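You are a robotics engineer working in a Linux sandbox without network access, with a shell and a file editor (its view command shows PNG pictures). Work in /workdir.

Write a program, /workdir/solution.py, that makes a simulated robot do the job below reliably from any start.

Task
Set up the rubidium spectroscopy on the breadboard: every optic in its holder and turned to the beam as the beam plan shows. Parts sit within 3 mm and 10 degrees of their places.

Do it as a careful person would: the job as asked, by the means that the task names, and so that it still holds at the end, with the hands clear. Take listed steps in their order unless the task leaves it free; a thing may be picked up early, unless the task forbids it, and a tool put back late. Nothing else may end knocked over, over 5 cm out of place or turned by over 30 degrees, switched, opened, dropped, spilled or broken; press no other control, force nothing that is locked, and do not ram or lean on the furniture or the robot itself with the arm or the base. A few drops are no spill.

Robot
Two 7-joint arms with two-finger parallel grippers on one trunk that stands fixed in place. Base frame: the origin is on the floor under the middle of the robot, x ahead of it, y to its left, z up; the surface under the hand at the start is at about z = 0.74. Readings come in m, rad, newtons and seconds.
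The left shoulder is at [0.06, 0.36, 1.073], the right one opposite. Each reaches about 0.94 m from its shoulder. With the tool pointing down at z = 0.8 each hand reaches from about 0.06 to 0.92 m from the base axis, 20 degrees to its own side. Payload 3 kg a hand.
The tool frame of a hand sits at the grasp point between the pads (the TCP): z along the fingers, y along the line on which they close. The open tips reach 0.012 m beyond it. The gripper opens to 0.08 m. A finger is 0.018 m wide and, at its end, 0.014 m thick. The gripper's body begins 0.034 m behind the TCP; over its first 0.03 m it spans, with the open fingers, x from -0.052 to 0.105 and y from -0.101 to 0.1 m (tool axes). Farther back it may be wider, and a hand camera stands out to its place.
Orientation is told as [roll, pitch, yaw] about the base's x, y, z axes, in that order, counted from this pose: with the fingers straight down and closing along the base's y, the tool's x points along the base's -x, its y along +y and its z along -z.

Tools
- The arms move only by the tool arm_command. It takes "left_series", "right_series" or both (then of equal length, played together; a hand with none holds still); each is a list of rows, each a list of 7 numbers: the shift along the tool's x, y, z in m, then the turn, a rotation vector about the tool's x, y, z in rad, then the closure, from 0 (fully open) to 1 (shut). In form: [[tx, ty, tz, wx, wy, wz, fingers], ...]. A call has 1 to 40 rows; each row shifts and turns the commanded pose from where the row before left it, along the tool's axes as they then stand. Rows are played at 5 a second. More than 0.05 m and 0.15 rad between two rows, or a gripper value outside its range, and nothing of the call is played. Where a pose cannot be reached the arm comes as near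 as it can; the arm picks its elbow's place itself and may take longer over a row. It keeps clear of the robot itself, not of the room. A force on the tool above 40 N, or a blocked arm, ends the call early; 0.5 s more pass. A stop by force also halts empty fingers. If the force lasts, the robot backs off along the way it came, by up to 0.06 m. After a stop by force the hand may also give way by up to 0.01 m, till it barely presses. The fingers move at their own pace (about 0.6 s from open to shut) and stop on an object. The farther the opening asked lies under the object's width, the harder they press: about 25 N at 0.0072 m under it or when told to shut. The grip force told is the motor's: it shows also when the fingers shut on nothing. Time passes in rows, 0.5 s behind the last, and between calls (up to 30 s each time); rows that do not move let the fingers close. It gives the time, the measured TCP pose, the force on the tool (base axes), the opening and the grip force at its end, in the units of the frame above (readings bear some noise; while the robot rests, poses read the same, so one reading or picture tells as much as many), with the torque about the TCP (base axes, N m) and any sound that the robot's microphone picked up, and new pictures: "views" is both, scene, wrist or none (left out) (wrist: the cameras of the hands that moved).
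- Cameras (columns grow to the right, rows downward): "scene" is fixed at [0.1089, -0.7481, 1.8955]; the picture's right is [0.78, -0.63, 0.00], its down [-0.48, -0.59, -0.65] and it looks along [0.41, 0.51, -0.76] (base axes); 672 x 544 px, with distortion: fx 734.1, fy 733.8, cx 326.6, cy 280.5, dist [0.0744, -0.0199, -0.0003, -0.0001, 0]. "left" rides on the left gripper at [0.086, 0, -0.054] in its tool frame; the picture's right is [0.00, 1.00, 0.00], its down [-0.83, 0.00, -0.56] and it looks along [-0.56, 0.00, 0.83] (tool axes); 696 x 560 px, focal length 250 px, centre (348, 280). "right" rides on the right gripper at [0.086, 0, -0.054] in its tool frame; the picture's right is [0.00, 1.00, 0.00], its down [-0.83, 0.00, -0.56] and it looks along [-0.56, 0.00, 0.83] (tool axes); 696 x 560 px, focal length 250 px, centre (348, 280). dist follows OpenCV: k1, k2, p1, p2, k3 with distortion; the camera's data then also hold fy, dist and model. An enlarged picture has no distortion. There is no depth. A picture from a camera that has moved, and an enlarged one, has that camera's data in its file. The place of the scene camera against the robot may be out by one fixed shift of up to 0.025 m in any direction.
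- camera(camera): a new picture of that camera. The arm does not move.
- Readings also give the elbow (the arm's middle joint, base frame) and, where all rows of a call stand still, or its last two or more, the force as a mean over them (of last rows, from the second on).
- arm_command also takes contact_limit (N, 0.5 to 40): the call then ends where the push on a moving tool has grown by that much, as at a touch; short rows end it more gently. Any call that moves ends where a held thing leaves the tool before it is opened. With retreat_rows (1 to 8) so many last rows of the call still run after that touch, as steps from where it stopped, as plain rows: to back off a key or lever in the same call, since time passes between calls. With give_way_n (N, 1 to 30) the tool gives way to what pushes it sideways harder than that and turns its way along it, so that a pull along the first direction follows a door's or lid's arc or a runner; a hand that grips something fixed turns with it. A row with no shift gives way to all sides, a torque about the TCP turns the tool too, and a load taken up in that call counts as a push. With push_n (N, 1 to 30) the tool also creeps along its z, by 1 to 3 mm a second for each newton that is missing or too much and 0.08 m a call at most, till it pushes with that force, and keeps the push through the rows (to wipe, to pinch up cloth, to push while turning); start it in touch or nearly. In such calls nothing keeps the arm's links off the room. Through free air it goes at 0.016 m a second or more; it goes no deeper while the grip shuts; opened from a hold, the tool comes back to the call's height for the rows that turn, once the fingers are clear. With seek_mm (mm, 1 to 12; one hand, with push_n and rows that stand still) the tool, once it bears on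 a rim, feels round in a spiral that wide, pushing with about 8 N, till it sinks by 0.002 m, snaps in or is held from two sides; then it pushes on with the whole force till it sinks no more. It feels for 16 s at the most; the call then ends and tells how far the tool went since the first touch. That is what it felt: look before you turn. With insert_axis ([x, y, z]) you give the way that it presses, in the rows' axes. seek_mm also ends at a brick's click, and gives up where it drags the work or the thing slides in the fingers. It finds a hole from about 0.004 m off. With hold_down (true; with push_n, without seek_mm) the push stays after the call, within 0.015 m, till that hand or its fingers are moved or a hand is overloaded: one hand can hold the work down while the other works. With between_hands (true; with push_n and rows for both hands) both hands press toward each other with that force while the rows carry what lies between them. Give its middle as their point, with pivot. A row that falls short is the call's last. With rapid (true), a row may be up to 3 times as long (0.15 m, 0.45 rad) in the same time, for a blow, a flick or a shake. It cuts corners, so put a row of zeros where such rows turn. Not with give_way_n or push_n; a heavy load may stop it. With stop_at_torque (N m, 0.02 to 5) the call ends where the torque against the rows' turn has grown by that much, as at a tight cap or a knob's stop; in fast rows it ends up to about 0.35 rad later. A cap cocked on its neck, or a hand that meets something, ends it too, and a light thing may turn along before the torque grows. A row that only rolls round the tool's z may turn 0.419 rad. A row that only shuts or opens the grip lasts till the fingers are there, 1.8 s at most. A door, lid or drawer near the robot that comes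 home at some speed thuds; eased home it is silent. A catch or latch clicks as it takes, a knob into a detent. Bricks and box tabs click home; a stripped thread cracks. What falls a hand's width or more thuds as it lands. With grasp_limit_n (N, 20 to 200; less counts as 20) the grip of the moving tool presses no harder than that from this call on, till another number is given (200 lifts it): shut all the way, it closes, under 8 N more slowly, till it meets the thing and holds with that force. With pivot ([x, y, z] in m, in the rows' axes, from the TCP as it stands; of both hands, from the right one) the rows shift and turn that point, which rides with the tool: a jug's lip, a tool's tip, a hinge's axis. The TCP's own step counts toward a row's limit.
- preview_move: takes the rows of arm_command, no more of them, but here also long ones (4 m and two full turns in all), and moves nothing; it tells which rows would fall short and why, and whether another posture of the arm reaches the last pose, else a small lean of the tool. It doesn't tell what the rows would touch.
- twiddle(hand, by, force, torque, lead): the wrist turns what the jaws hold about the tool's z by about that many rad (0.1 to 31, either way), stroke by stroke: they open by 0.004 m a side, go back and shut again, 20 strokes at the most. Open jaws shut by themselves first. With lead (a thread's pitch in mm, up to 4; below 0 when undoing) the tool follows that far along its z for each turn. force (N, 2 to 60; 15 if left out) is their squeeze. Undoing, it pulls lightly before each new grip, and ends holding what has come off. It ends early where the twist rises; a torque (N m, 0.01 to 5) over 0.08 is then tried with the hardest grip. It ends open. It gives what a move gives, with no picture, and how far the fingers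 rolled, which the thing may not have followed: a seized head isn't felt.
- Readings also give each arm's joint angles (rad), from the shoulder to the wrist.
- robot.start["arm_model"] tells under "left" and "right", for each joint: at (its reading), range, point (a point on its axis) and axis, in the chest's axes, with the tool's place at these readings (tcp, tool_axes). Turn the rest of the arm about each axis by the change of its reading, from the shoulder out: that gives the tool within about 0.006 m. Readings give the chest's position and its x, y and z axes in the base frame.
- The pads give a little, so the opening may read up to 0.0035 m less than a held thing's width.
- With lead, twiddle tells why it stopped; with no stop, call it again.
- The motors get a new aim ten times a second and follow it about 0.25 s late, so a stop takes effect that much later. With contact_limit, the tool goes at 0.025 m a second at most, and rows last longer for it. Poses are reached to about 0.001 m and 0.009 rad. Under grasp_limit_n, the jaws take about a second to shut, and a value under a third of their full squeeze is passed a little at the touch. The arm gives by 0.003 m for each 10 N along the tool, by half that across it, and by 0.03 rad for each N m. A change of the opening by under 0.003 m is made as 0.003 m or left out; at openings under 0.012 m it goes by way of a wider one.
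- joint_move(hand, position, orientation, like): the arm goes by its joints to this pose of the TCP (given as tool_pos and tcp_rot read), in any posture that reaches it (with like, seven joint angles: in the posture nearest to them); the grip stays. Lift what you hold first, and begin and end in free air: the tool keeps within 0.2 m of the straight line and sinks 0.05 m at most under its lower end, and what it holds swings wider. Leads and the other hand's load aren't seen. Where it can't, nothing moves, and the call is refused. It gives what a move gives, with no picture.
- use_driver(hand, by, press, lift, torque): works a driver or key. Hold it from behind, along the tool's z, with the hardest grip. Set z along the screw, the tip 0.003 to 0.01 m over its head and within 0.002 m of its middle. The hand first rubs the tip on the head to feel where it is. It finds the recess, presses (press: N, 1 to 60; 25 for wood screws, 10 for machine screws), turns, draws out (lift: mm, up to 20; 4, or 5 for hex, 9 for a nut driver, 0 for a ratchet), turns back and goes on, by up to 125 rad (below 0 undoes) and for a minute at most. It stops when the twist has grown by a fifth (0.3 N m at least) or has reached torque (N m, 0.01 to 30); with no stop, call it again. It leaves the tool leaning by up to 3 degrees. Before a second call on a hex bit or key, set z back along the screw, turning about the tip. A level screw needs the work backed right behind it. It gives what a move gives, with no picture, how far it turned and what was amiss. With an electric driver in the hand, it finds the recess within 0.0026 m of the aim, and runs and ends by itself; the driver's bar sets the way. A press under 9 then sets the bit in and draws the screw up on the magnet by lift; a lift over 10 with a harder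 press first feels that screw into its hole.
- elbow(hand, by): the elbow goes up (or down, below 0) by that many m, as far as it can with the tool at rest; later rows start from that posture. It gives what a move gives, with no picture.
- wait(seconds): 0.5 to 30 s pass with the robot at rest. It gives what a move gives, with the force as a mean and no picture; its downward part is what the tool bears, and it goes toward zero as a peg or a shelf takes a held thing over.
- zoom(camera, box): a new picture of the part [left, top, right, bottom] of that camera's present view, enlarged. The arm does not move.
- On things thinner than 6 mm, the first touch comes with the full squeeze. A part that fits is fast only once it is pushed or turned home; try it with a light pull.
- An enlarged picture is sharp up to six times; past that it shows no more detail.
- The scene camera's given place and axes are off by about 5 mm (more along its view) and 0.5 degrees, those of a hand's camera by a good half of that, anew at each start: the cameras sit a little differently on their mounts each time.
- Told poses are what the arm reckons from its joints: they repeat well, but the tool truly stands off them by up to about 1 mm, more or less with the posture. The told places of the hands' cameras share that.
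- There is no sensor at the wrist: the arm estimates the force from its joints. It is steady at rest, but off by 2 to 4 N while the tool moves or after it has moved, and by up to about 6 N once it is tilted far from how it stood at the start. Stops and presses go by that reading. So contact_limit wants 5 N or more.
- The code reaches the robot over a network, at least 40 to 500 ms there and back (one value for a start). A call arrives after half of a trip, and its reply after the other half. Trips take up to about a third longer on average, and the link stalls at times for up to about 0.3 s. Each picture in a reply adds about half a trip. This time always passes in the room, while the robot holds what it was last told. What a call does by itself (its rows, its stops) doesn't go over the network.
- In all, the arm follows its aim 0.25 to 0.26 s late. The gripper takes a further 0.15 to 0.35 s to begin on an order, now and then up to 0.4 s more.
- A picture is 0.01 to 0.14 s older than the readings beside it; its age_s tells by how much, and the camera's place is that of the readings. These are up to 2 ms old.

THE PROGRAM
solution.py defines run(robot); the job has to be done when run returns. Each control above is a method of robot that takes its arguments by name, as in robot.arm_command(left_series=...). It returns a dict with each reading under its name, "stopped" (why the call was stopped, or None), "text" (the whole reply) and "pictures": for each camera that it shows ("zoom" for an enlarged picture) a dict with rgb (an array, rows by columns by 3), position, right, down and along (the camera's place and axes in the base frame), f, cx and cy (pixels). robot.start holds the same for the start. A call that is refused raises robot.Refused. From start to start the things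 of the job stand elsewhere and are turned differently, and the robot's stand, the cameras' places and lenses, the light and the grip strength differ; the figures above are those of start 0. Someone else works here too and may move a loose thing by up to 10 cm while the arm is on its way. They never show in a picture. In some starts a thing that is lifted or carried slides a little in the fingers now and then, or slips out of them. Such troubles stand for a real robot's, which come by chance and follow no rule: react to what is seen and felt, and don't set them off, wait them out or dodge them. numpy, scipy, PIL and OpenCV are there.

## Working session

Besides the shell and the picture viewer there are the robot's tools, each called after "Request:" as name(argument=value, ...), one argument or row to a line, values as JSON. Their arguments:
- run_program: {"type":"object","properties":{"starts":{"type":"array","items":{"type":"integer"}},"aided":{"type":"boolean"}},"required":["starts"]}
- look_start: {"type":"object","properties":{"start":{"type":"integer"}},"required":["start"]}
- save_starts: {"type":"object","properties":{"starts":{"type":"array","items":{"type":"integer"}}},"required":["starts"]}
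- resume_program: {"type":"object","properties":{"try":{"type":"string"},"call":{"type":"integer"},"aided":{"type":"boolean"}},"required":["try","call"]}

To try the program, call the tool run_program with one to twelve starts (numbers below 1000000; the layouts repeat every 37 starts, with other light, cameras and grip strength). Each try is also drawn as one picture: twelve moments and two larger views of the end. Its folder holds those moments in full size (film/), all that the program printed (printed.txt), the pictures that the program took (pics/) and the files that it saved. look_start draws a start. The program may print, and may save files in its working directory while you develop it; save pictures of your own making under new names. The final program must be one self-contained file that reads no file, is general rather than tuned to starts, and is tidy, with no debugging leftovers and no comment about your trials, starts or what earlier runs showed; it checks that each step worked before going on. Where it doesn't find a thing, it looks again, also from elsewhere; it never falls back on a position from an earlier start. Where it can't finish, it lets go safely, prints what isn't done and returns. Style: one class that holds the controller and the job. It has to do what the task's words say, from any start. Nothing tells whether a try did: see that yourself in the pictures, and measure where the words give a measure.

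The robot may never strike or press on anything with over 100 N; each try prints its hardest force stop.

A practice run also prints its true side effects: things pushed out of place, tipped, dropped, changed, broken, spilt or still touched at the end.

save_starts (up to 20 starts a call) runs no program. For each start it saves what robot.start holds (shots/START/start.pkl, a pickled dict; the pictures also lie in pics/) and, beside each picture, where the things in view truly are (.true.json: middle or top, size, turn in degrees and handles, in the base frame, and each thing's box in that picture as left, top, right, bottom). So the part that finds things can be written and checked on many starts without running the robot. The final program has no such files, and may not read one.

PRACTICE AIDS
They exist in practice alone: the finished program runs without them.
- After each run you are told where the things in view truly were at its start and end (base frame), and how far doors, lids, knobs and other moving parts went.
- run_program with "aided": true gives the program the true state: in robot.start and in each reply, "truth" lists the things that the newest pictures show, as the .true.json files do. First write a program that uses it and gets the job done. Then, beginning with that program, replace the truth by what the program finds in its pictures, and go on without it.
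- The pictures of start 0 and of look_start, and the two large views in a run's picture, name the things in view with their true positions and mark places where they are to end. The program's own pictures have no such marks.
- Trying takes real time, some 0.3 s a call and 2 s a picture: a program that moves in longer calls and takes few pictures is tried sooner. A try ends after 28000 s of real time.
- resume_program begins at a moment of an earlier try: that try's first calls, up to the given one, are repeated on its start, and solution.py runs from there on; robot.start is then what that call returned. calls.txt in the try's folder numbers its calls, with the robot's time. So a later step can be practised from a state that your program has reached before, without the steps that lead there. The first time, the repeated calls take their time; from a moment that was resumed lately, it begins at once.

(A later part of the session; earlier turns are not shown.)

```bash
cd /workdir && cat src/c_vision.py
```

```text
# ---------------------------------------------------------------- pictures

def project(view, points):
    """Pixels and depths of base-frame points in a view."""
    local = (points - place(view.pose)) @ axes_of(view.pose)
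    depth = np.maximum(local[..., 2], 1e-3)
    return local[..., :2] / depth[..., None] * view.f + view.centre, depth


def sample(image, pixels, border=0.0):
    flat = pixels.reshape(-1, 2).astype(np.float32)
    grid = np.resize(flat, (len(flat) // 1024 + 1, 1024, 2))
    values = cv2.remap(image, grid, None, cv2.INTER_LINEAR, borderValue=(border,) * 4)
    return values.reshape(-1, *image.shape[2:])[:len(flat)].reshape(pixels.shape[:-1] + image.shape[2:])


def blur(image, sigma):
    return cv2.GaussianBlur(image, (0, 0), sigma)


def paint(canvas, view, pose, solids, value):
    """Draws solids into a canvas of the view's size."""
    for one in solids:
        pixels, depth = project(view, carry(pose, one.corners))
        if depth.min() < 0.01:
            pixels, depth = project(view, carry(pose, np.r_[one.corners, one.edges[:, :3], one.skin[:, :3]]))
        if (depth >= 0.01).sum() > 2:
            cv2.fillConvexPoly(canvas, cv2.convexHull(pixels[depth >= 0.01].round().astype(np.int32)), value)


def develop(picture, mount, blockers):
    """A view from a picture; blockers are the poses and solids of the hand that hides some of it."""
    left, _, right = np.linalg.svd(np.array([picture['right'], picture['down'], picture['along']]).T)
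    told = frame(picture['position'], left @ right)
    rgb = picture['rgb'].astype(np.float32)
    view = Record(told=told, pose=told @ mount, f=picture['f'], centre=np.array([picture['cx'], picture['cy']]) - 0.5,
                  log=blur(np.log(rgb + 14), 0.9), shade=None)
    covered = np.zeros(rgb.shape[:2], np.uint8)
    for pose, solids in blockers:
        paint(covered, view, pose, solids, 1)
    view.open = 1 - cv2.dilate(covered, np.ones((int(view.f / 20),) * 2, np.uint8))
    return view


def shades(view):
    red, green, blue = cv2.split(view.log)
    return np.dstack([(red + green + blue) / 3, red - green, blue - green])


def likeness(shade, tone):
    """How well each pixel agrees with a colour, from 0 to 1."""
    bright, *chroma = TONES[tone]
    strength = np.hypot(*chroma)
    way = np.array(chroma) / strength if strength > 0.25 else np.array([-0.5, 0.87])
    spreads = {'steel': 0.6, 'black': 0.35, 'grey': 0.3, 'silver': 0.35}.get(tone, 0.55), \
        0.11 + 0.2 * strength, 0.06 + 0.1 * strength
    basis = np.array([[1, 0, 0], [0, *way], [0, -way[1], way[0]]]) / np.array(spreads)[:, None]
    apart = cv2.transform(shade, np.c_[basis, -basis @ TONES[tone]])
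    if tone == 'black':
        apart[..., 0] = np.maximum(apart[..., 0], 0)
    return np.exp(-0.5 * cv2.transform(apart * apart, np.ones((1, 3))))


def explain(view, fixtures):
    """Works out a view's colours and where it shows nothing but the bare table, board, stands or cards."""
    floors = ('table', 'board', 'white', 'card')
    label = np.full(view.open.shape, len(floors) + 1, np.uint8)
    for thing in fixtures:
        plate, face = thing.body.solids[0], CARD_FACE
        if thing.body is not CARD:
            face = frame(Z * plate.corners[:, 2].max()) @ np.diag([1, 1, 0, 1])
        paint(label, view, thing.pose, [plate], 0)
        paint(label, view, thing.pose @ face, [plate], 1 + floors.index(plate.tone))
    for thing in fixtures:
        paint(label, view, thing.pose, thing.body.solids[1:], 0)
    view.clear = cv2.erode(view.open * (label > 0), np.ones((3, 3), np.uint8))
    label[label > len(floors)] = 0
    view.bare = cv2.erode(view.open * (label > 0), np.ones((3, 3), np.uint8))
    apart = shades(view) - np.array([(0, 0, 0)] + [TONES[floor] for floor in floors], np.float32)[label]
    seen = apart[::4, ::4][(view.bare * (label < 4))[::4, ::4] > 0]
    light = np.median(seen, 0) if len(seen) > 20 else np.median(apart[::4, ::4], (0, 1))
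    view.shade = shades(view) - light
    apart -= light
    small, local = apart[::4, ::4], np.zeros_like(apart[::4, ::4])
    for _ in range(3):
        weight = view.bare[::4, ::4] / (1 + (((small - local) / np.float32([0.25, 0.06, 0.07])) ** 2).sum(2)) ** 2
        for floor in range(1, len(floors) + 1):
            own = (label[::4, ::4] == floor)
            share = (weight * own).astype(np.float32)
            sigma = view.f / 50
            local[own] = (blur(small * share[..., None], sigma) / (blur(share, sigma) + 0.003)[..., None])[own]
    apart -= np.repeat(np.repeat(local, 4, 0), 4, 1)[:len(label), :label.shape[1]]
    apart /= np.float32([0.28, 0.06, 0.07])
    view.plain = np.exp(-0.5 * cv2.transform(apart * apart, np.ones((1, 3))))


def evidence(view, kind, others):
    """Maps of how far each pixel speaks for each of an optic's colours, with the other optics masked out."""
    clear = view.clear.copy()
    for other in others:
        paint(clear, view, other.pose, other.body.solids, 0)
    clear = cv2.erode(clear, np.ones((2, 2), np.uint8)).astype(np.float32)
    bare, maps = clear * view.bare, []
    for tone in palette(kind):
        like, vivid = likeness(view.shade, tone), np.hypot(*TONES[tone][1:]) > 0.3 and tone != 'brass'
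        maps.append(bare * (like - view.plain - 0.05 * float(vivid)) / (like + view.plain + 0.1))
    return Record(pose=view.pose, f=view.f, centre=view.centre, log=view.log, open=view.open, clear=clear, bare=bare,
                  maps=np.array(maps))


def shows(view, point, margin=0.015):
    """Is a point in the picture, with some room round it, and not behind the hand?"""
    across = axes_of(view.pose).T[:2]
    pixels, depth = project(view, point + margin * np.r_[[[0, 0, 0]], across, -across])
    return depth[0] > 0.03 and sample(view.open, pixels).sum() >= 4


def best_views(views, point, most=6):
    near = [view for view in views if shows(view, point)]
    return sorted(near, key=lambda view: length(place(view.pose) - point) / view.f)[:most]


# ---------------------------------------------------------------- matching models to pictures

SIGHTS = unit(np.array([[np.cos(2.4 * k), np.sin(2.4 * k), np.tan(np.arcsin((k + 0.5) / 100 - 1))]
                        for k in range(200)]))


def palette(kind):
    return sorted(set(SHAPES[kind].tones) - {'glass'})


@lru_cache(None)
def aspects(kind):
    """An optic's visible skin and outline as seen along each of SIGHTS."""
    body, table = SHAPES[kind], []
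    skin, owner = (rows[body.tones[body.skin_owner] != 'glass'] for rows in (body.skin, body.skin_owner))
    for sight in SIGHTS:
        eye = body.centre + 0.25 * sight
        area = skin[:, 6] * np.maximum((skin[:, 3:6] * unit(eye - skin[:, :3])).sum(1), 0)
        front = area > 0
        area[front] *= ~hidden(body, skin[front, :3], owner[front], eye)
        spots = evenly(area, 60)
        points, across, rim = outline(body, eye, 200)
        edges = evenly(rim + 0.3, 60)
        table.append((skin[spots, :3], np.searchsorted(palette(kind), body.tones[owner[spots]]), area.sum(),
                      points[edges], across[edges]))
    spots, tones, area, points, across = map(np.array, zip(*table))
    return Record(spots=spots, tones=tones, area=area / area.mean(), points=points, across=across)


@lru_cache(None)
def resting_ways(kind):
    """The poses, other than upright, in which an optic can lie on a flat top, with its head over the origin."""
    body = SHAPES[kind]
    hull = ConvexHull(body.corners)
    gaps = -(hull.equations[:, :3] @ body.centre + hull.equations[:, 3])
    feet = body.centre + hull.equations[:, :3] * gaps[:, None]
    stable = np.flatnonzero((feet @ hull.equations[:, :3].T + hull.equations[:, 3]).max(1) < 1e-5)
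    downs, ways = [] if kind == 'cell' else [-Z], []
    for face in stable[np.argsort(gaps[stable])]:
        down = hull.equations[face, :3]
        twins = [down, down * (-1, -1, 1)] if kind in TWO_WAYS else [down]
        if all(twin @ other < 0.85 for twin in twins for other in downs):
            downs.append(down)
            ways.append(frame(Z * (gaps[face] - down @ (body.head - body.centre)), swing(down, -Z)) @ frame(-body.head))
    return np.array(ways[:1 if kind == 'cell' else 6])


def rate(kind, poses, clues, reach, excuse=0.7):
    """How well an optic in each pose agrees with the pictures' colours and edges; what can't be seen is excused."""
    seen, total, weight = aspects(kind), np.zeros(len(poses)), 0.0
    for clue in clues:
        eye = carry(inverse(poses), place(clue.pose)) - SHAPES[kind].centre
        sight = (eye @ SIGHTS.T).argmax(1)
        size = np.array(clue.open.shape[::-1])
        pixels = project(clue, carry(poses, seen.spots[sight]))[0].round().astype(int).clip(0, size - 1)
        column, row = np.moveaxis(pixels, -1, 0)
        inside = (row > 0) & (column > 0) & (row < size[1] - 1) & (column < size[0] - 1)
        colour = (clue.maps[seen.tones[sight], row, column] * inside).mean(1) * np.sqrt(seen.area[sight])
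        inner, outer = (project(clue, carry(poses, seen.points[sight] + side * reach * seen.across[sight]))[0]
                        for side in (-1, 1))
        step = ((sample(clue.log, inner) - sample(clue.log, outer)) ** 2).sum(2)
        clear = sample(clue.clear, inner) * sample(clue.open, outer)
        edge = (clear * (step / (step + 0.08) - 0.3)).mean(1) / 0.7
        unseen = 1 - (clear + clue.bare[row, column] * inside).mean(1) / 2
        sharpness = min(clue.f / length(eye).mean(), 1500.0)
        total = total + sharpness * (colour + edge) / 2
        weight = weight + sharpness * (1 - excuse * unseen)
    return total / (weight + 500)


def edges_near(view, pixels, normals, spread):
    """How far the picture's edges lie from the pixels along their normals, and how sure that is."""
    reach = int(np.ceil(2.5 * np.median(spread))) + 2
    steps = np.arange(-reach, reach + 1.0)
    profile = sample(view.log, pixels[:, None] + normals[:, None] * steps[:, None], np.nan)
    slope = np.nan_to_num(length(profile[:, 2:] - profile[:, :-2]))
    before, here, after = slope[:, :-2], slope[:, 1:-1], slope[:, 2:]
    peak = (here > before) & (here >= after)
    at = steps[2:-2] + peak * 0.5 * (before - after) / np.minimum(before - 2 * here + after, -1e-6)
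    weight = peak * here ** 2 / (here ** 2 + 0.15 ** 2) * np.exp(-0.5 * (at / spread[:, None]) ** 2)
    total = weight.sum(1)
    return (weight * at).sum(1) / (total + 1e-9), total / (total + 0.3) * sample(view.open, pixels)


def refine(body, pose, views, slack, scales=(2, 2, 1.2, 1.2, 0.7, 0.7, 0.4, 0.4), axes=np.eye(3)):
    """Pulls a body's outline onto the edges in the views. Slack: how far it may shift and turn along the axes."""
    change, pivot, fitted, support = np.zeros(6), carry(pose, body.centre), pose, 0.0
    spring = np.kron(np.eye(2), axes) / np.array(slack)
    for scale in scales:
        stiffness = spring @ spring.T
        pull, trust = -stiffness @ change, []
        for view in views:
            points, across, rim = outline(body, carry(inverse(fitted), place(view.pose)))
            if not len(points):
                continue
            points, across = carry(fitted, points), across @ axes_of(fitted).T
            pixels, depth = project(view, points)
            stride = (project(view, points + across * 1e-4)[0] - pixels) / 1e-4
            offset, sure = edges_near(view, pixels, unit(stride), np.clip(scale * MM * view.f / depth, 0.8, 25))
            sure *= depth > 0.02
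            trust.append(sure[sample(view.open, pixels) > 0])
            lever = np.c_[across, np.cross(points - pivot - change[:3], across)]
            weight = sure * np.where(rim, 0.2, 0.1) / (scale * MM + depth / view.f) ** 2
            stiffness += lever.T @ (lever * weight[:, None])
            pull += lever.T @ (weight * offset / np.maximum(length(stride), 1))
        change += 1.3 * np.linalg.solve(stiffness, pull)
        fitted, trust = nudged(pose, change, pivot), np.concatenate([[0.0], *trust])
        support = trust.mean()
    return fitted, support


def grid_over(xs, ys, z):
    return np.stack(np.broadcast_arrays(xs[:, None], ys, z), -1)


def top_view(views, images, points, least=0.5):
    """The mean of the views' images at the given points."""
    total = count = 0.0
    for view, image in zip(views, images):
        pixels = project(view, points)[0]
        seen = sample(view.open, pixels)
        total, count = total + sample(image, pixels) * seen, count + seen
    return (total / (count + least)).astype(np.float32)


def best_match(picture, points, stencil, turns):
    """The place and turn at which a stencil (x, y and weight of each of its points) best matches a top view."""
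    cell, found = length(points[1, 0] - points[0, 0]), []
    half = int(length(stencil[:, :2]).max() / cell) + 1
    for degrees in turns:
        kernel = np.zeros((2 * half + 1,) * 2, np.float32)
        cells = (stencil[:, :2] @ about(Z, degrees)[:2, :2].T / cell).round().astype(int) + half
        np.add.at(kernel, tuple(cells.T), stencil[:, 2] / np.abs(stencil[:, 2]).sum())
        match = cv2.filter2D(picture, -1, kernel, borderType=cv2.BORDER_CONSTANT)
        found.append((match.max(), degrees, np.unravel_index(match.argmax(), match.shape)))
    score, degrees, index = max(found)
    return frame(points[index], about(Z, degrees)), score


def find_board(views):
    """The board's pose, from the red beam lines drawn on it."""
    points = grid_over(np.arange(0.25, 1.1, 0.002), np.arange(-0.6, 0.6, 0.002), BOARD_TOP)
    redness = [np.clip(view.log[..., 0] - view.log[..., 1:].max(2), 0, 0.4) for view in views]
    red = top_view(views, redness, points)
    lines = np.concatenate([np.linspace(a, b, int(length(np.subtract(a, b)))) for a, b in BEAM_LINES]) * MM
    return best_match(blur(red, 1.5) - blur(red, 5), points, np.c_[lines, np.ones(len(lines))], range(-20, 21))


def find_holes(view, board, reach):
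    """The board's threaded holes that a view shows clearly, with their pixels; reach is in millimetres."""
    pixels, depth = project(view, carry(board, HOLES))
    steep = np.abs(unit(carry(board, HOLES) - place(view.pose))[:, 2])
    clear = (sample(cv2.erode(view.open, np.ones((31, 31), np.uint8), borderValue=0), pixels) > 0)
    half, inner = 2 * reach + 16, 2 * reach
    steps = np.arange(-half, half + 1) * MM / 2
    circle = length(np.moveaxis(np.mgrid[-15:16, -15:16], 0, -1)).round() == 14
    grey, found = view.log.mean(2), []
    for hole in HOLES[clear & (view.f / depth * steep > 500)]:
        patch = sample(grey, project(view, carry(board, hole + grid_over(steps, steps, 0.0)))[0])
        dark = blur(patch, 6) - blur(patch, 2.4)
        i, j = np.add(np.unravel_index(dark[16:-16, 16:-16].argmax(), (2 * inner + 1,) * 2), 16)
        if max(abs(i - half), abs(j - half)) < inner and dark[i, j] > 0.08 \
                and patch[i - 15:i + 16, j - 15:j + 16][circle].std() < 0.11:
            fine = [0.5 * (a - c) / (a - 2 * b + c) for a, b, c in (dark[i - 1:i + 2, j], dark[i, j - 1:j + 2])]
            spot = hole + np.r_[np.add(fine, (i, j)) - half, 0] * MM / 2
            found.append([*hole, *project(view, carry(board, spot))[0]])
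    return np.array(found).reshape(-1, 5)


def calibrate(views, board):
    """Corrects the board's pose and the cameras' mounts until the holes agree in all views."""
    def unpack(values):
        mounts = {side: frame(six[:3], turn(six[3:])) for side, six in ((1, values[:6]), (-1, values[6:12]))}
        for view in views:
            view.pose = view.told @ mounts[view.side]
        return board @ frame([*values[12:14], 0], turn(Z * values[14])), mounts

    def misses(values):
        pose, rows = unpack(values)[0], []
        for view, holes in sightings:
            pixels, depth = project(view, carry(pose, holes[:, :3]))
            rows.append(((pixels - holes[:, 3:]) * depth[:, None] / view.f / MM).ravel())
        return np.concatenate(rows + [values[:12] / 0.008])

    values = np.zeros(15)
    for reach in (11, 7, 4):
        pose = unpack(values)[0]
        sightings = [(view, find_holes(view, pose, reach)) for view in views]
        values = least_squares(misses, values, loss='soft_l1', f_scale=0.3, x_scale=0.001).x
    agreeing = (length(misses(values)[:-12].reshape(-1, 2)) < 1).sum()
    return *unpack(values), agreeing


def outline_stencil(inside, outside):
    """A stencil that is positive in one rectangle and negative in the rest of another (x0, x1, y0, y1)."""
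    x, y = np.mgrid[outside[0]:outside[1]:0.002, outside[2]:outside[3]:0.002].reshape(2, -1)
    within = (x > inside[0]) & (x < inside[1]) & (y > inside[2]) & (y < inside[3])
    return np.c_[x, y, np.where(within, 1 / within.sum(), -1 / (~within).sum())]


def find_furniture(views, board):
    """The stands beside the board and the cards behind it."""
    table = Record(body=TABLE, pose=board)
    for view in views:
        explain(view, [table, Record(body=BOARD, pose=board)])
    whiteness = [np.clip((view.shade[..., 1] + 0.16) / 0.1, 0, 1) * np.clip(view.shade[..., 0] / 0.4 + 1, 0, 1)
                 for view in views]
    found = []
    for side in (1, -1):
        searches = ((STANDS[side], 0.011, (-0.3, 0.25), (0.23, 0.6), (-0.145, 0.145, -0.066, 0.066),
                     (-0.16, 0.16, -0.081, 0.081), range(-40, 41, 2)),
                    (CARD, 0.0, (0.14, 0.5), (-0.1, 0.6), (0, 0.03, -0.21, 0.21),
                     (-0.02, 0.03, -0.23, 0.23), range(-20, 21, 2)))
        for body, height, xs, ys, inside, outside, turns in searches:
            points = place(board) * (1, 1, 0) + grid_over(np.arange(*xs, 0.003), np.sort(side * np.arange(*ys, 0.003)),
                                                          TABLE_TOP + height)
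            pose, score = best_match(top_view(views, whiteness, points, 0.01), points,
                                     outline_stencil(inside, outside), turns)
            pose, _ = refine(body, frame(-Z * height) @ pose, views, (0.02, 0.02, 1e-4, 1e-3, 1e-3, 0.1),
                             (4, 4, 3, 3, 2, 2, 1, 1))
            found.append(Record(body=body, pose=pose, side=side, score=score))
    return found


def top_under(things, points, first_only=False):
    """The height of the highest solid under each point; with first_only, of the plates alone."""
    heights = np.full(len(points), TABLE_TOP)
    for thing in things:
        local = carry(inverse(thing.pose), points)
        for one in thing.body.solids[:1 if first_only else None]:
            low, high = one.corners.min(0), one.corners.max(0)
            over = ((local[:, :2] > low[:2]) & (local[:, :2] < high[:2])).all(1)
            heights[over] = np.maximum(heights[over], thing.pose[2, 3] + high[2])
    return heights


def peaks(score, count):
    found = np.argwhere((score == maximum_filter(score, 7)) & (score > 0.04))
    return found[np.argsort(-score[tuple(found.T)])[:count]]


def hot_spots(kind, clues, xs, ys, count, cards):
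    """The places before the cards where the pictures show most of an optic's head, or of a colourless one's post."""
    tone = 'steel' if kind == 'iris' else SHAPES[kind].tones[0]
    images = [blur(np.maximum(clue.maps[palette(kind).index(tone)], 0), clue.f / 70) for clue in clues]
    levels = np.arange(0.752, 0.815, 0.012)
    volume = np.array([top_view(clues, images, grid_over(xs, ys, z), 1.0) * (above(cards, grid_over(xs, ys, z)) > 0)
                       for z in levels])
    spots = [(xs[i], ys[j], levels[volume[:, i, j].argmax()]) for i, j in peaks(volume.max(0), count)]
    if kind == 'iris':
        spots += [(xs[i], ys[j], 0.8) for i, j in peaks(np.sort(volume, 0)[1:4].mean(0), count)]
    return np.array(spots).reshape(-1, 3)


def improve(kind, pose, clues, spread, reach):
    """A random search for a better pose near the given one."""
    random, spread = np.random.default_rng(0), np.array(spread)
    for shrink in (1, 0.8, 0.6, 0.4):
        changes = random.normal(size=(120, 6)) * spread * shrink
        pivot = carry(pose, SHAPES[kind].centre)
        scores = rate(kind, nudged(pose, changes, pivot), clues, reach)
        pose = nudged(pose, changes[np.argsort(-scores)[:6]].mean(0), pivot)
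    return pose


def unrolled(kind, pose):
    """The pose itself; for the cell, whose roll means nothing, the pose with its z on top."""
    if kind != 'cell':
        return pose
    side = unit(np.cross(Z, pose[:3, 0]))
    return frame(place(pose), np.c_[pose[:3, 0], side, np.cross(pose[:3, 0], side)])


def rolled(kind, pose, degrees):
    """An optic turned about the axis of its head."""
    return pose @ frame(SHAPES[kind].head, about(Y, degrees)) @ frame(-SHAPES[kind].head)


def line_contrast(pose, clues):
    """How clearly the views show the dark line across the top of the cube in a pose."""
    strip = grid_over(np.arange(-12, 12.1), np.arange(-5, 5.1, 0.5), 66.6) @ about(Z, -45) * MM
    total = 0.0
    for clue in clues:
        pixels = project(clue, carry(pose, strip))[0]
        profile = sample(clue.open, pixels).min(1) @ sample(clue.log, pixels).mean(2) / len(strip)
        total += (np.minimum(profile[:-12], profile[12:]) - profile[6:-6]).max()
    return total


def settle(kind, pose, clues):
    """The best fit near a pose, as a sighting with its score and the share of its outline that edges support."""
    upright = kind != 'cell' and pose[2, 2] > 0.995
    slack = (0.005, 0.005, 0.001, 0.01, 0.01, 0.3) if upright else (0.005, 0.005, 0.005, 0.2, 0.2, 0.3)
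    pose, support = refine(SHAPES[kind], pose, clues, slack)
    if kind in ROUND_HEADS and not upright:
        poses = rolled(kind, pose, np.arange(0, 360, 3))
        pose, support = refine(SHAPES[kind], poses[rate(kind, poses, clues, 0.0013, 0).argmax()], clues, slack)
    quarter = pose @ frame(axes=about(Z, 90))
    if kind == 'cube' and line_contrast(quarter, clues) > line_contrast(pose, clues) + 0.2:
        pose, support = refine(SHAPES[kind], quarter, clues, slack)
    pose = unrolled(kind, pose)
    return Record(kind=kind, body=SHAPES[kind], pose=pose, support=support,
                  score=rate(kind, pose[None], clues, 0.0013)[0])


def misfit(body, pose, things, seats):
    """How much speaks against a pose outside any seat: the body is sunk in other things, or it rests on nothing."""
    if pose[2, 2] > 0.99 and any(length(place(seat.pose) - place(pose)) < 0.003 for seat in seats):
        return 0.0
    points = carry(pose, body.skin[::2, :3])
    inside = points[:, 2] < TABLE_TOP - 0.003
    for thing in things:
        if length(carry(thing.pose, thing.body.centre) - carry(pose, body.centre)) < body.radius + thing.body.radius:
            local, planes = carry(inverse(thing.pose), points).T, thing.body.planes
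            inside |= ((planes[..., :3] @ local + planes[..., 3:]).max(1) < -0.002).any(0)
    return 2 * inside.mean() + 15 * max((points[:, 2] - top_under(things, points)).min(), 0)


def usual_poses(kind, plates, seats, spot, steps):
    """Groups of poses of an optic with its head near a spot, standing, seated or lying, each with its spread."""
    body, groups = SHAPES[kind], []
    points = spot + grid_over(steps, steps, 0.0).reshape(-1, 3)
    points[:, 2] = top_under(plates, points, True)
    turns = frame(axes=about(Z, np.arange(0, 360, 20)))
    for height in np.unique(points[:, 2].round(4)):
        level = frame(np.c_[points[:, :2], np.full(len(points), height)])
        if kind != 'cell' and spot[2] > 0.77:
            groups.append((level[:, None] @ turns @ frame(-body.head * (1, 1, 0)), (0.002, 0.002, 0, 0, 0, 0.15)))
    for seat in seats:
        near = length((place(seat.pose) - spot)[:2]) < 0.015 + length(body.head[:2])
        if near and (seat.kind == 'cell') == (kind == 'cell'):
            groups.append((seat.pose @ turns, (0.0005, 0.0005, 0, 0, 0, 0.15)))
    if spot[2] < 0.795:
        groups += [(frame(points[::2])[:, None] @ turns @ way, (0.003, 0.003, 0.003, 0.12, 0.12, 0.15))
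                   for way in resting_ways(kind)]
    return groups


def odd_poses(kind, spot, steps):
    """Poses of an optic that has fallen and leans on something, with its head near a spot."""
    turns = frame(axes=Rotation.random(400, random_state=0).as_matrix()) @ frame(-SHAPES[kind].head)
    return [(frame(spot + shift) @ turns, (0.003, 0.003, 0.003, 0.18, 0.18, 0.18))
            for shift in product(0.7 * steps[::2], repeat=3)]


def guesses_among(kind, groups, clues):
    """The likeliest pose of each group, and the likeliest that is turned otherwise."""
    found = []
    for poses, spread in groups:
        poses = poses.reshape(-1, 4, 4)
        scores = rate(kind, poses, clues, 0.003)
        apart = length(turn_of(axes_of(poses) @ axes_of(poses[scores.argmax()]).T)) > 1
        found += [Record(score=scores[index], pose=poses[index], spread=spread)
                  for index in (scores.argmax(), np.where(apart, scores, -1).argmax())]
    return found


def best_sighting(kind, spots, clues, things, seats, poses_at):
    """The best fit that can be had from the poses near any of the spots; its pose is None if there is none."""
    body, best, steps = SHAPES[kind], Record(score=0.1, pose=None), np.arange(-8, 9, 4) * MM
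    for tries in (8, 4):
        guesses = [guess for spot in spots if best_views(clues, spot)
                   for guess in guesses_among(kind, poses_at(spot, steps), best_views(clues, spot, 5))]
        guesses.sort(key=lambda guess: -guess.score)
        for guess in guesses[:tries]:
            near = best_views(clues, carry(guess.pose, body.head))
            if guess.score > 0.5 * guesses[0].score and near:
                sighting = settle(kind, improve(kind, guess.pose, near, guess.spread, 0.002), near)
                sighting.score -= misfit(body, sighting.pose, things, seats)
                best = max(best, sighting, key=lambda one: one.score)
        if best.pose is None:
            break
        spots, steps = [carry(best.pose, body.head)], steps / 2
    return best


def search(kind, spots, clues, fixtures, others, seats, strict):
    """The best sighting of an optic near any of the spots, or None; unless strict, also a faint or a leaning one."""
    plates, things = [thing for thing in fixtures if thing.body is not CARD], [*fixtures, *others]
    best = best_sighting(kind, spots, clues, things, seats, partial(usual_poses, kind, plates, seats))
    faint = best.score < 0.33
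    if (not strict) if faint else best.pose[2, 2] < 0.99:
        spots = spots[:4] if faint else [carry(best.pose, best.body.head)]
        odd = best_sighting(kind, spots, clues, things, seats, partial(odd_poses, kind))
        if odd.score > max(best.score + 0.03, 0.25):
            return odd
    return best if best.score > (0.33 if strict else 0.2) else None
```

```bash
cd /workdir && cat src/a_geometry.py src/b_models.py; cat dev/st.py dev/pic.py dev/replay.py
```

```text
"""Sets up the rubidium spectroscopy on the breadboard.

The hand cameras find the board, the stands, the cards and the fourteen optics by matching solid models to the
pictures. Each optic is then measured from close by, taken with a grasp that clears its neighbours, measured again in
the fingers, lowered into its holder and checked. Lengths are in metres unless a table says millimetres.
"""
from functools import lru_cache, partial
from itertools import product
from types import SimpleNamespace as Record

import cv2
import numpy as np
from scipy.ndimage import maximum_filter
from scipy.optimize import least_squares, linear_sum_assignment
from scipy.spatial import ConvexHull
from scipy.spatial.transform import Rotation

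MM = 0.001
X, Y, Z = np.eye(3)


# ---------------------------------------------------------------- poses and solids

def length(vectors):
    return np.linalg.norm(vectors, axis=-1)


def unit(vectors):
    return vectors / np.maximum(length(vectors), 1e-12)[..., None]


def turn(vectors):
    """Rotation matrices from rotation vectors."""
    vectors = np.asarray(vectors, float)
    return Rotation.from_rotvec(vectors.reshape(-1, 3)).as_matrix().reshape(*vectors.shape, 3)


def turn_of(matrices):
    return Rotation.from_matrix(matrices.reshape(-1, 3, 3)).as_rotvec().reshape(matrices.shape[:-1])


def about(axis, degrees):
    return turn(np.radians(degrees)[..., None] * axis)


def swing(start, end):
    """The least rotation that takes one direction to another."""
    axis = np.cross(start, end)
    if length(axis) < 1e-6:
        axis = np.cross(start, [0.36, 0.48, 0.8])
    return turn(unit(axis) * np.arctan2(length(np.cross(start, end)), start @ end))


def frame(position=(0, 0, 0), axes=np.eye(3)):
    position = np.asarray(position, float)
    pose = np.zeros(np.broadcast_shapes(position.shape[:-1], axes.shape[:-2]) + (4, 4))
    pose[..., :3, :3], pose[..., :3, 3], pose[..., 3, 3] = axes, position, 1
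    return pose


def place(pose):
    return pose[..., :3, 3]


def axes_of(pose):
    return pose[..., :3, :3]


def inverse(pose):
    back = np.swapaxes(axes_of(pose), -1, -2)
    return frame(-(back @ place(pose)[..., None])[..., 0], back)


def carry(pose, points):
    """Points moved by a pose, or by each of several poses."""
    shift = place(pose) if pose.ndim == 2 or np.ndim(points) == 1 else place(pose)[..., None, :]
    return points @ np.swapaxes(axes_of(pose), -1, -2) + shift


def nudged(pose, change, pivot):
    """A pose shifted by change[:3] and turned by change[3:] about a pivot."""
    return frame(pivot + change[..., :3], turn(change[..., 3:])) @ frame(-pivot) @ pose


def nearest(things, other, count):
    return sorted(things, key=lambda thing: length(place(thing.pose) - place(other.pose)))[:count]


def evenly(weights, count):
    """Indices spread over a list in proportion to its weights."""
    total = np.cumsum(weights + 1e-15)
    return np.searchsorted(total, (np.arange(count) + 0.5) / count * total[-1])


def solid(corners, tone):
    """A convex solid, from its corners in millimetres, with samples of its edges and of its skin."""
    hull = ConvexHull(np.asarray(corners, float) * MM)
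    corners, normals = hull.points, hull.equations[:, :3]
    edges = []
    for face, triangle in enumerate(hull.simplices):
        for side, other in enumerate(hull.neighbors[face]):
            if other > face and normals[face] @ normals[other] < 0.9999:
                a, b = corners[np.delete(triangle, side)]
                count = int(np.clip(np.ceil(length(b - a) / 0.003), 1, 40))
                rest = [*unit(b - a), *normals[face], *normals[other], length(b - a) / count]
                edges += [[*(a + (b - a) * (step + 0.5) / count), *rest] for step in range(count)]
    triangles = corners[hull.simplices]
    count = int(np.clip(hull.area / 0.003 ** 2, 12, 1000))
    faces = evenly(length(np.cross(triangles[:, 1] - triangles[:, 0], triangles[:, 2] - triangles[:, 0])), count)
    blend = np.random.default_rng(0).dirichlet(np.ones(3), count)
    skin = np.c_[np.einsum('ni,nij->nj', blend, triangles[faces]), normals[faces], np.full(count, hull.area / count)]
    planes = hull.equations[np.unique(hull.equations.round(5) + 0.0, axis=0, return_index=True)[1]]
    return Record(corners=corners, planes=planes, edges=np.array(edges), skin=skin, volume=hull.volume, tone=tone)


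def box(centre, size, tone, chamfer=0.0):
    signs = np.array(list(product((-1, 1), repeat=3)))
    halves = np.array(size) / 2 - chamfer * (1 - np.eye(3)[:3 if chamfer else 1])
    return solid(np.concatenate([signs * half for half in halves]) + centre, tone)


def rod(centre, axis, diameter, span, tone, sides=24):
    angles = (np.arange(sides) + 0.5) * 2 * np.pi / sides
    rim = (np.outer(np.cos(angles), np.roll(axis, 1)) + np.outer(np.sin(angles), np.roll(axis, 2))) * diameter / 2
    return solid(np.concatenate([rim + axis * span / 2, rim - axis * span / 2]) + centre, tone)


def shape(*solids):
    """Several solids as one rigid body; centre is that of its mass, head that of its first solid."""
    most = max(len(s.planes) for s in solids)
    corners = np.concatenate([s.corners for s in solids])
    centre = np.average([s.corners.mean(0) for s in solids], 0, [s.volume for s in solids])
    return Record(solids=solids, corners=corners, centre=centre, head=solids[0].corners.mean(0),
                  radius=length(corners - centre).max(),
                  planes=np.array([np.resize(s.planes, (most, 4)) for s in solids]),
                  tones=np.array([s.tone for s in solids]),
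                  edges=np.concatenate([s.edges for s in solids]),
                  edge_owner=np.concatenate([np.full(len(s.edges), k) for k, s in enumerate(solids)]),
                  skin=np.concatenate([s.skin for s in solids]),
                  skin_owner=np.concatenate([np.full(len(s.skin), k) for k, s in enumerate(solids)]))


def hidden(body, points, owners, eye):
    """Which points of a body are hidden from the eye by its other solids."""
    start = body.planes[..., :3] @ points.T + body.planes[..., 3:]
    end = (body.planes[..., :3] @ eye + body.planes[..., 3])[..., None]
    with np.errstate(divide='ignore', invalid='ignore'):
        at = start / (start - end)
    enter = np.where(start > 0, np.where(end > 0, 1, at), 0).max(1)
    leave = np.where((start <= 0) & (end > 0), at, 1).min(1)
    blocked = (leave - enter > 2e-3) & (body.tones != 'glass')[:, None]
    blocked[owners, np.arange(len(points))] = False
    return blocked.any(0)


def outline(body, eye, most=300):
    """The visible edges of a body: points, the directions across them, and which of them are silhouettes."""
    edges = body.edges
    ray = eye - edges[:, :3]
    first, second = (ray * edges[:, 6:9]).sum(1) > 0, (ray * edges[:, 9:12]).sum(1) > 0
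    rim = first != second
    crease = first & second & ((edges[:, 6:9] * edges[:, 9:12]).sum(1) < 0.8)
    keep = np.flatnonzero(rim | crease)
    if len(keep) > 1:
        keep = keep[np.unique(evenly(edges[keep, 12] * length(np.cross(edges[keep, 3:6], unit(ray[keep]))), most))]
    keep = keep[~hidden(body, edges[keep, :3], body.edge_owner[keep], eye)]
    across = unit(np.cross(edges[keep, 3:6], ray[keep]))
    across *= np.sign((across * (edges[keep, 6:9] + edges[keep, 9:12])).sum(1))[:, None]
    return edges[keep, :3], across, rim[keep]


# ---------------------------------------------------------------- the things on the bench (millimetres)

POST = rod((0, 0, 19), Z, 12.6, 38, 'steel')


def ring(tone, diameter, *more):
    return shape(rod((0, 0, 57), Y, diameter, 12, tone, 32), rod((0, 0, 57), Y, 24, 12.6, 'steel'), POST, *more)


def cradle(x, y, axis_height, floor):
    """The two forks and end stops that carry the cell."""
    solids = []
    for side in (-1, 1):
        for shift, size, top in (((0, 27), (34, 8), -12.5), ((-15, 27), (4, 8), -0.5), ((15, 27), (4, 8), -0.5),
                                 ((0, 37.5), (16, 3), -6.5)):
            height = axis_height + top - floor
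            solids.append(box((x + shift[0], y + side * shift[1], floor + height / 2), (*size, height), 'silver'))
    return solids


# An optic's frame: origin under its post, z up, its front towards -y. The cell lies along x.
SHAPES = {
    'collimator': shape(box((0, 0, 55), (30, 14, 34), 'red', 1.8), rod((0, -17.4, 57), Y, 16, 20.8, 'brass'),
                        rod((0, 12.4, 57), Y, 7.5, 10.8, 'steel', 8), POST),
    'iris': ring('silver', 38, rod((0, 0, 57), Y, 9, 13, 'black', 12), rod((0, 0, 80), Z, 3.5, 8, 'steel', 8)),
    'mirror': shape(box((0, 3.9, 57), (38, 10, 38), 'black', 1.8), box((0, -5.7, 57), (36, 6.6, 36), 'black', 1.3),
                    rod((0, -9.4, 57), Y, 29, 1, 'steel'),
                    *[rod((-s, 20.4, 57 + s), Y, 12.5, 7.4, 'steel', 10) for s in (-12, 12)],
                    *[rod((-s, 13, 57 + s), Y, 5, 8, 'brass', 8) for s in (-12, 12)], POST),
    'dump': shape(rod((0, 4, 57.3), Y, 22, 24, 'grey'), rod((0, -10, 57.3), Y, 21.6, 3.6, 'steel'),
                  *[rod((0, y, 57.3), Y, 27, 2, 'grey') for y in (1, 6, 11)],
                  box((0, 0, 43), (12, 12, 10), 'grey'), POST),
    'blue waveplate': ring('blue', 37.4),
    'yellow waveplate': ring('yellow', 37.4),
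    'lens': ring('green', 37.6),
    'cube': shape(box((0, 0, 42), (34, 34, 8), 'teal', 1.8), box((0, 0, 56.3), (20, 20, 20.6), 'glass'),
                  solid([[s + t, s - t, z] for s in (-9.6, 9.6) for t in (-1, 1) for z in (66.2, 66.8)], 'black'),
                  POST),
    'cell': shape(*[rod((x, 0, 0), X, 25, 14.4, 'copper') for x in (-27.2, 27.2)],
                  rod((0, 0, 0), X, 24.6, 40, 'glass')),
    'filter': shape(box((0, 0, 56), (36, 10, 36), 'purple', 1.8), box((0, 0, 56), (24, 10.6, 24), 'black'), POST),
    'photodiode': shape(box((0, 4, 58.3), (32, 24, 40.6), 'orange', 2.8), rod((0, -12.2, 57), Y, 22, 8.6, 'steel'),
                        rod((0, 6, 84), Z, 9.4, 11, 'steel', 12), POST),
}
ROUND_HEADS = ('iris', 'blue waveplate', 'yellow waveplate', 'lens', 'dump')
TWO_WAYS = ('iris', 'blue waveplate', 'yellow waveplate', 'lens', 'cube', 'cell', 'filter')

# The beam plan in the leaflet's order: optic, place on the board (x away from the robot, y left), turn in degrees.
PLAN = (('collimator', 95, 0, 180), ('iris', 95, 115, 0), ('mirror', 95, 185, -45), ('dump', 55, 65, -90),
        ('mirror', 0, 185, 45), ('blue waveplate', 0, 125, 0), ('cube', 0, 65, 90), ('cell', 0, -8, 90),
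        ('yellow waveplate', 0, -80, 0), ('filter', 0, -130, 0), ('mirror', 0, -185, 180),
        ('mirror', -78, 65, 45), ('lens', -78, -20, 0), ('photodiode', -78, -105, 180))
BEAM_LINES = (((95, 0), (95, 185)), ((95, 185), (0, 185)), ((0, 185), (0, -185)),
              ((55, 65), (-78, 65)), ((-78, 65), (-78, -105)))
HOLES = np.array([[(i - 4.5) * 25, (j - 8.5) * 25, 0] for i in range(10) for j in range(18)
                  if not (i in (0, 9) and j in (0, 17))]) * MM

TABLE_TOP, BOARD_TOP = 0.740, 0.753
TABLE = shape(box((145, 0, -23), (700, 1220, 20), 'table'))
BOARD = shape(box((0, 0, -6.5), (260, 450, 13), 'board'), *cradle(0, -8, 63, 0),
              *[rod((x, y, z / 2), Z, diameter, z, 'black', 16) for kind, x, y, _ in PLAN if kind != 'cell'
                for diameter, z in ((25, 30), (31, 5))])
SOCKETS = {1: [*product((-114, -38, 38), (-36, 36)), (114, 36)], -1: [*product((-114, -38, 38), (-36, 36))]}
STANDS = {side: shape(box((0, 0, 5.5), (290, 132, 11), 'white'), *(cradle(110, 0, 31, 11) if side < 0 else ()),
                      *[rod((x, y, 21), Z, 22, 20, 'silver', 16) for x, y in SOCKETS[side]]) for side in SOCKETS}
SEATS = {'holder': shape(rod((0, 0, 9), Z, 25, 30, 'black'), rod((0, 0, -3.5), Z, 31, 5, 'black')),
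         'socket': shape(rod((0, 0, 10), Z, 22, 20, 'silver')),
         'cradle': shape(*[solid(one.corners[:, [1, 0, 2]] / MM, one.tone) for one in cradle(0, 0, 0, -63)])}
CARD = shape(solid([(x, y, z) for x, z in ((0, 0), (140, 265), (188, 0)) for y in (-210, 210)], 'card'))
# Flattens a card onto the lower part of its front face.
CARD_FACE = np.array([[0, 0, 0.21, 0], [0, 1, 0, 0], [0, 0, 0.4, 0], [0, 0, 0, 1]])

# Colours against the board's grey: log brightness, log red over green, log blue over green.
TONES = {'red': (-0.8, 0.87, 0.0), 'orange': (-0.6, 0.53, -0.55), 'copper': (-0.5, 0.38, -0.3),
         'brass': (-0.6, 0.18, -0.45), 'yellow': (-0.4, 0.14, -0.9), 'green': (-0.7, -0.64, -0.4),
         'teal': (-0.3, -0.62, 0.05), 'blue': (-0.5, -0.38, 0.66), 'purple': (-0.6, 0.34, 0.66),
         'black': (-1.35, -0.02, 0.08), 'grey': (-0.7, -0.02, 0.06), 'steel': (-0.7, -0.05, 0.12),
         'silver': (0.0, -0.03, 0.06), 'table': (-0.03, -0.21, 0.19), 'board': (0.1, 0.0, 0.0),
         'white': (0.35, -0.01, -0.02), 'card': (0.3, 0.03, -0.02)}
# state(run,n): builder as it was at call n; views(b,run,ns)
from replay import *
from solh import _NAMES
def pack(b): return dict(mounts=[a.mount for a in b.arms],board=b.board.pose,furn=[(f.side,len(f.body.solids)==1,f.pose) for f in b.furniture],parts=[(p.kind,p.pose) for p in b.parts])
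def state(run,n=0):
    fn=f'/workdir/runs/{run}/states.pkl'
    if not os.path.exists(fn):
        class K(recorded(run)._Dev):
            def next_move(s): raise Done('survey')
        pickle.dump((0,pack(replay(run,999,K))),open(fn,'wb'))
    S=None
    with open(fn,'rb') as f:
        while True:
            try: k,s=pickle.load(f)
            except EOFError: break
            if S is None or k<=n: S=s
    class R:
        class Refused(Exception): pass
        def say(s,*a): print(*a)
    r=R(); r.start=decode(next(calls(run))[2]); r.truth=[]; r.f=None; b=Dev(r)
    for a,m in zip(b.arms,S['mounts']): a.mount=m
    b.board=Record(body=BOARD,pose=S['board']); b.furnish([Record(body=CARD if c else STANDS[sd],pose=P,side=sd) for sd,c,P in S['furn']])
    b.parts=[Record(kind=k,body=SHAPES[k],pose=P,moved=0,handy=None,stuck=None,score=0) for k,P in S['parts']]
    return b
def views(b,run,ns):
    V=[]
    for n,(name,kw,rep) in enumerate(calls(run)):
        if isinstance(rep,dict):
            if 'left_tool_pos' in rep: b.readings=rep
            if rep.get('truth'): b.robot.truth=rep['truth']
            if n in ns and rep['pictures']:
                k,p=list(decode(rep)['pictures'].items())[0]; V.append(b.view_of([a for a in b.arms if a.name==kw['camera']][0],p)); V[-1].n=n
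        if n>=max(ns): return V
def lying_pose(kind,t):
    "rough"
    return None
def show(V,things,size=330,pad=0.06):
    ims=[]
    for v in V:
        c,d=project(v,carry(things[0][1],things[0][0].centre)); h=pad*v.f/d; k=size/(2*h); off=c-h
        im=cv2.warpAffine(rgb_of(v),np.array([[k,0,(.5-off[0])*k-.5],[0,k,(.5-off[1])*k-.5]]),(size,size))
        for (body,P),col in zip(things,((0,255,0),(255,0,0),(255,255,0))): dr(v,body,P,im,k,col,off)
        ims.append(im)
    sheet(ims,min(len(ims),4),name='/workdir/out/a.png')
# pic.py run n1 n2 ... : contact sheet of the pictures of these calls
import sys,pickle,cv2,numpy as np
sys.path.insert(0,'/workdir/dev')
run=sys.argv[1]; want=list(map(int,sys.argv[2:])); ims=[]
with open(f'/workdir/runs/{run}/calls.pkl','rb') as f:
    for n in range(max(want)+1):
        nm,kw,r=pickle.load(f)
        if n in want:
            for k,p in r['pictures'].items():
                im=cv2.resize(cv2.imdecode(p['rgb'],1),(696,560))[...,::-1].copy(); cv2.putText(im,f'{n} {k}',(5,20),0,.7,(0,0,255),2); ims.append(im)
while len(ims)%2: ims.append(ims[0]*0)
cv2.imwrite('/workdir/out/a.png',np.vstack([np.hstack(ims[i:i+2]) for i in range(0,len(ims),2)]))
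"""replay(run, until): runs the current program against a recorded try; stops at call `until` (or at the first mismatch)."""
import sys,pickle,os,time; sys.path[:0]=['/workdir/out','/workdir/dev']
os.system('cd /workdir; dev/build.sh; cat out/sol.py dev/hook.py > out/solh.py')
import solh
from solh import *
from solh import _Dev as Dev,_Rec as Rec,_v as vv_
from sheet import sheet
def calls(run):
    with open(f'/workdir/runs/{run}/calls.pkl','rb') as f:
        while True:
            try: yield pickle.load(f)
            except EOFError: return
def decode(r):
    if isinstance(r,dict): r={**r,'pictures':{k:{**p,'rgb':cv2.imdecode(p['rgb'],1)} for k,p in r['pictures'].items()}}
    return r
class Done(BaseException): pass
class Tape:
    class Refused(Exception): pass
    def __init__(s,run,until): s.it=calls(run); s.start=decode(next(s.it)[2]); s.n=0; s.until=until
    def __getattr__(s,name):
        def call(**kw):
            if s.n>=s.until: raise Done('until')
            s.n+=1; nm,k,r=next(s.it)
            if nm!=name: raise Done(f'mismatch at {s.n}: {name} vs {nm}')
            if isinstance(r,str): raise s.Refused(r)
            return decode(r)
        return call
def recorded(run):
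    import importlib.util as u
    sp=u.spec_from_file_location('rec',f'/workdir/runs/{run}/solution.py'); m=u.module_from_spec(sp); sp.loader.exec_module(m); return m
def replay(run,until,cls=None):
    b=(cls or Dev)(Rec(Tape(run,until),False))
    try: b.run()
    except Done as e: print('DONE',e)
    return b
def dr(v,b,P,im,k=1,col=(0,255,0),off=(0,0)):
    pts,ac,rim=outline(b,carry(inverse(P),place(v.pose)),1500); px,d=project(v,carry(P,pts))
    for p in px[d>0.02]: cv2.circle(im,tuple(np.round(((p-off+.5)*k-.5)*16).astype(int)),10,col,-1,cv2.LINE_AA,4)
def rgb_of(v): return np.clip(np.exp(v.log)-14,0,255).astype(np.uint8).copy()
```

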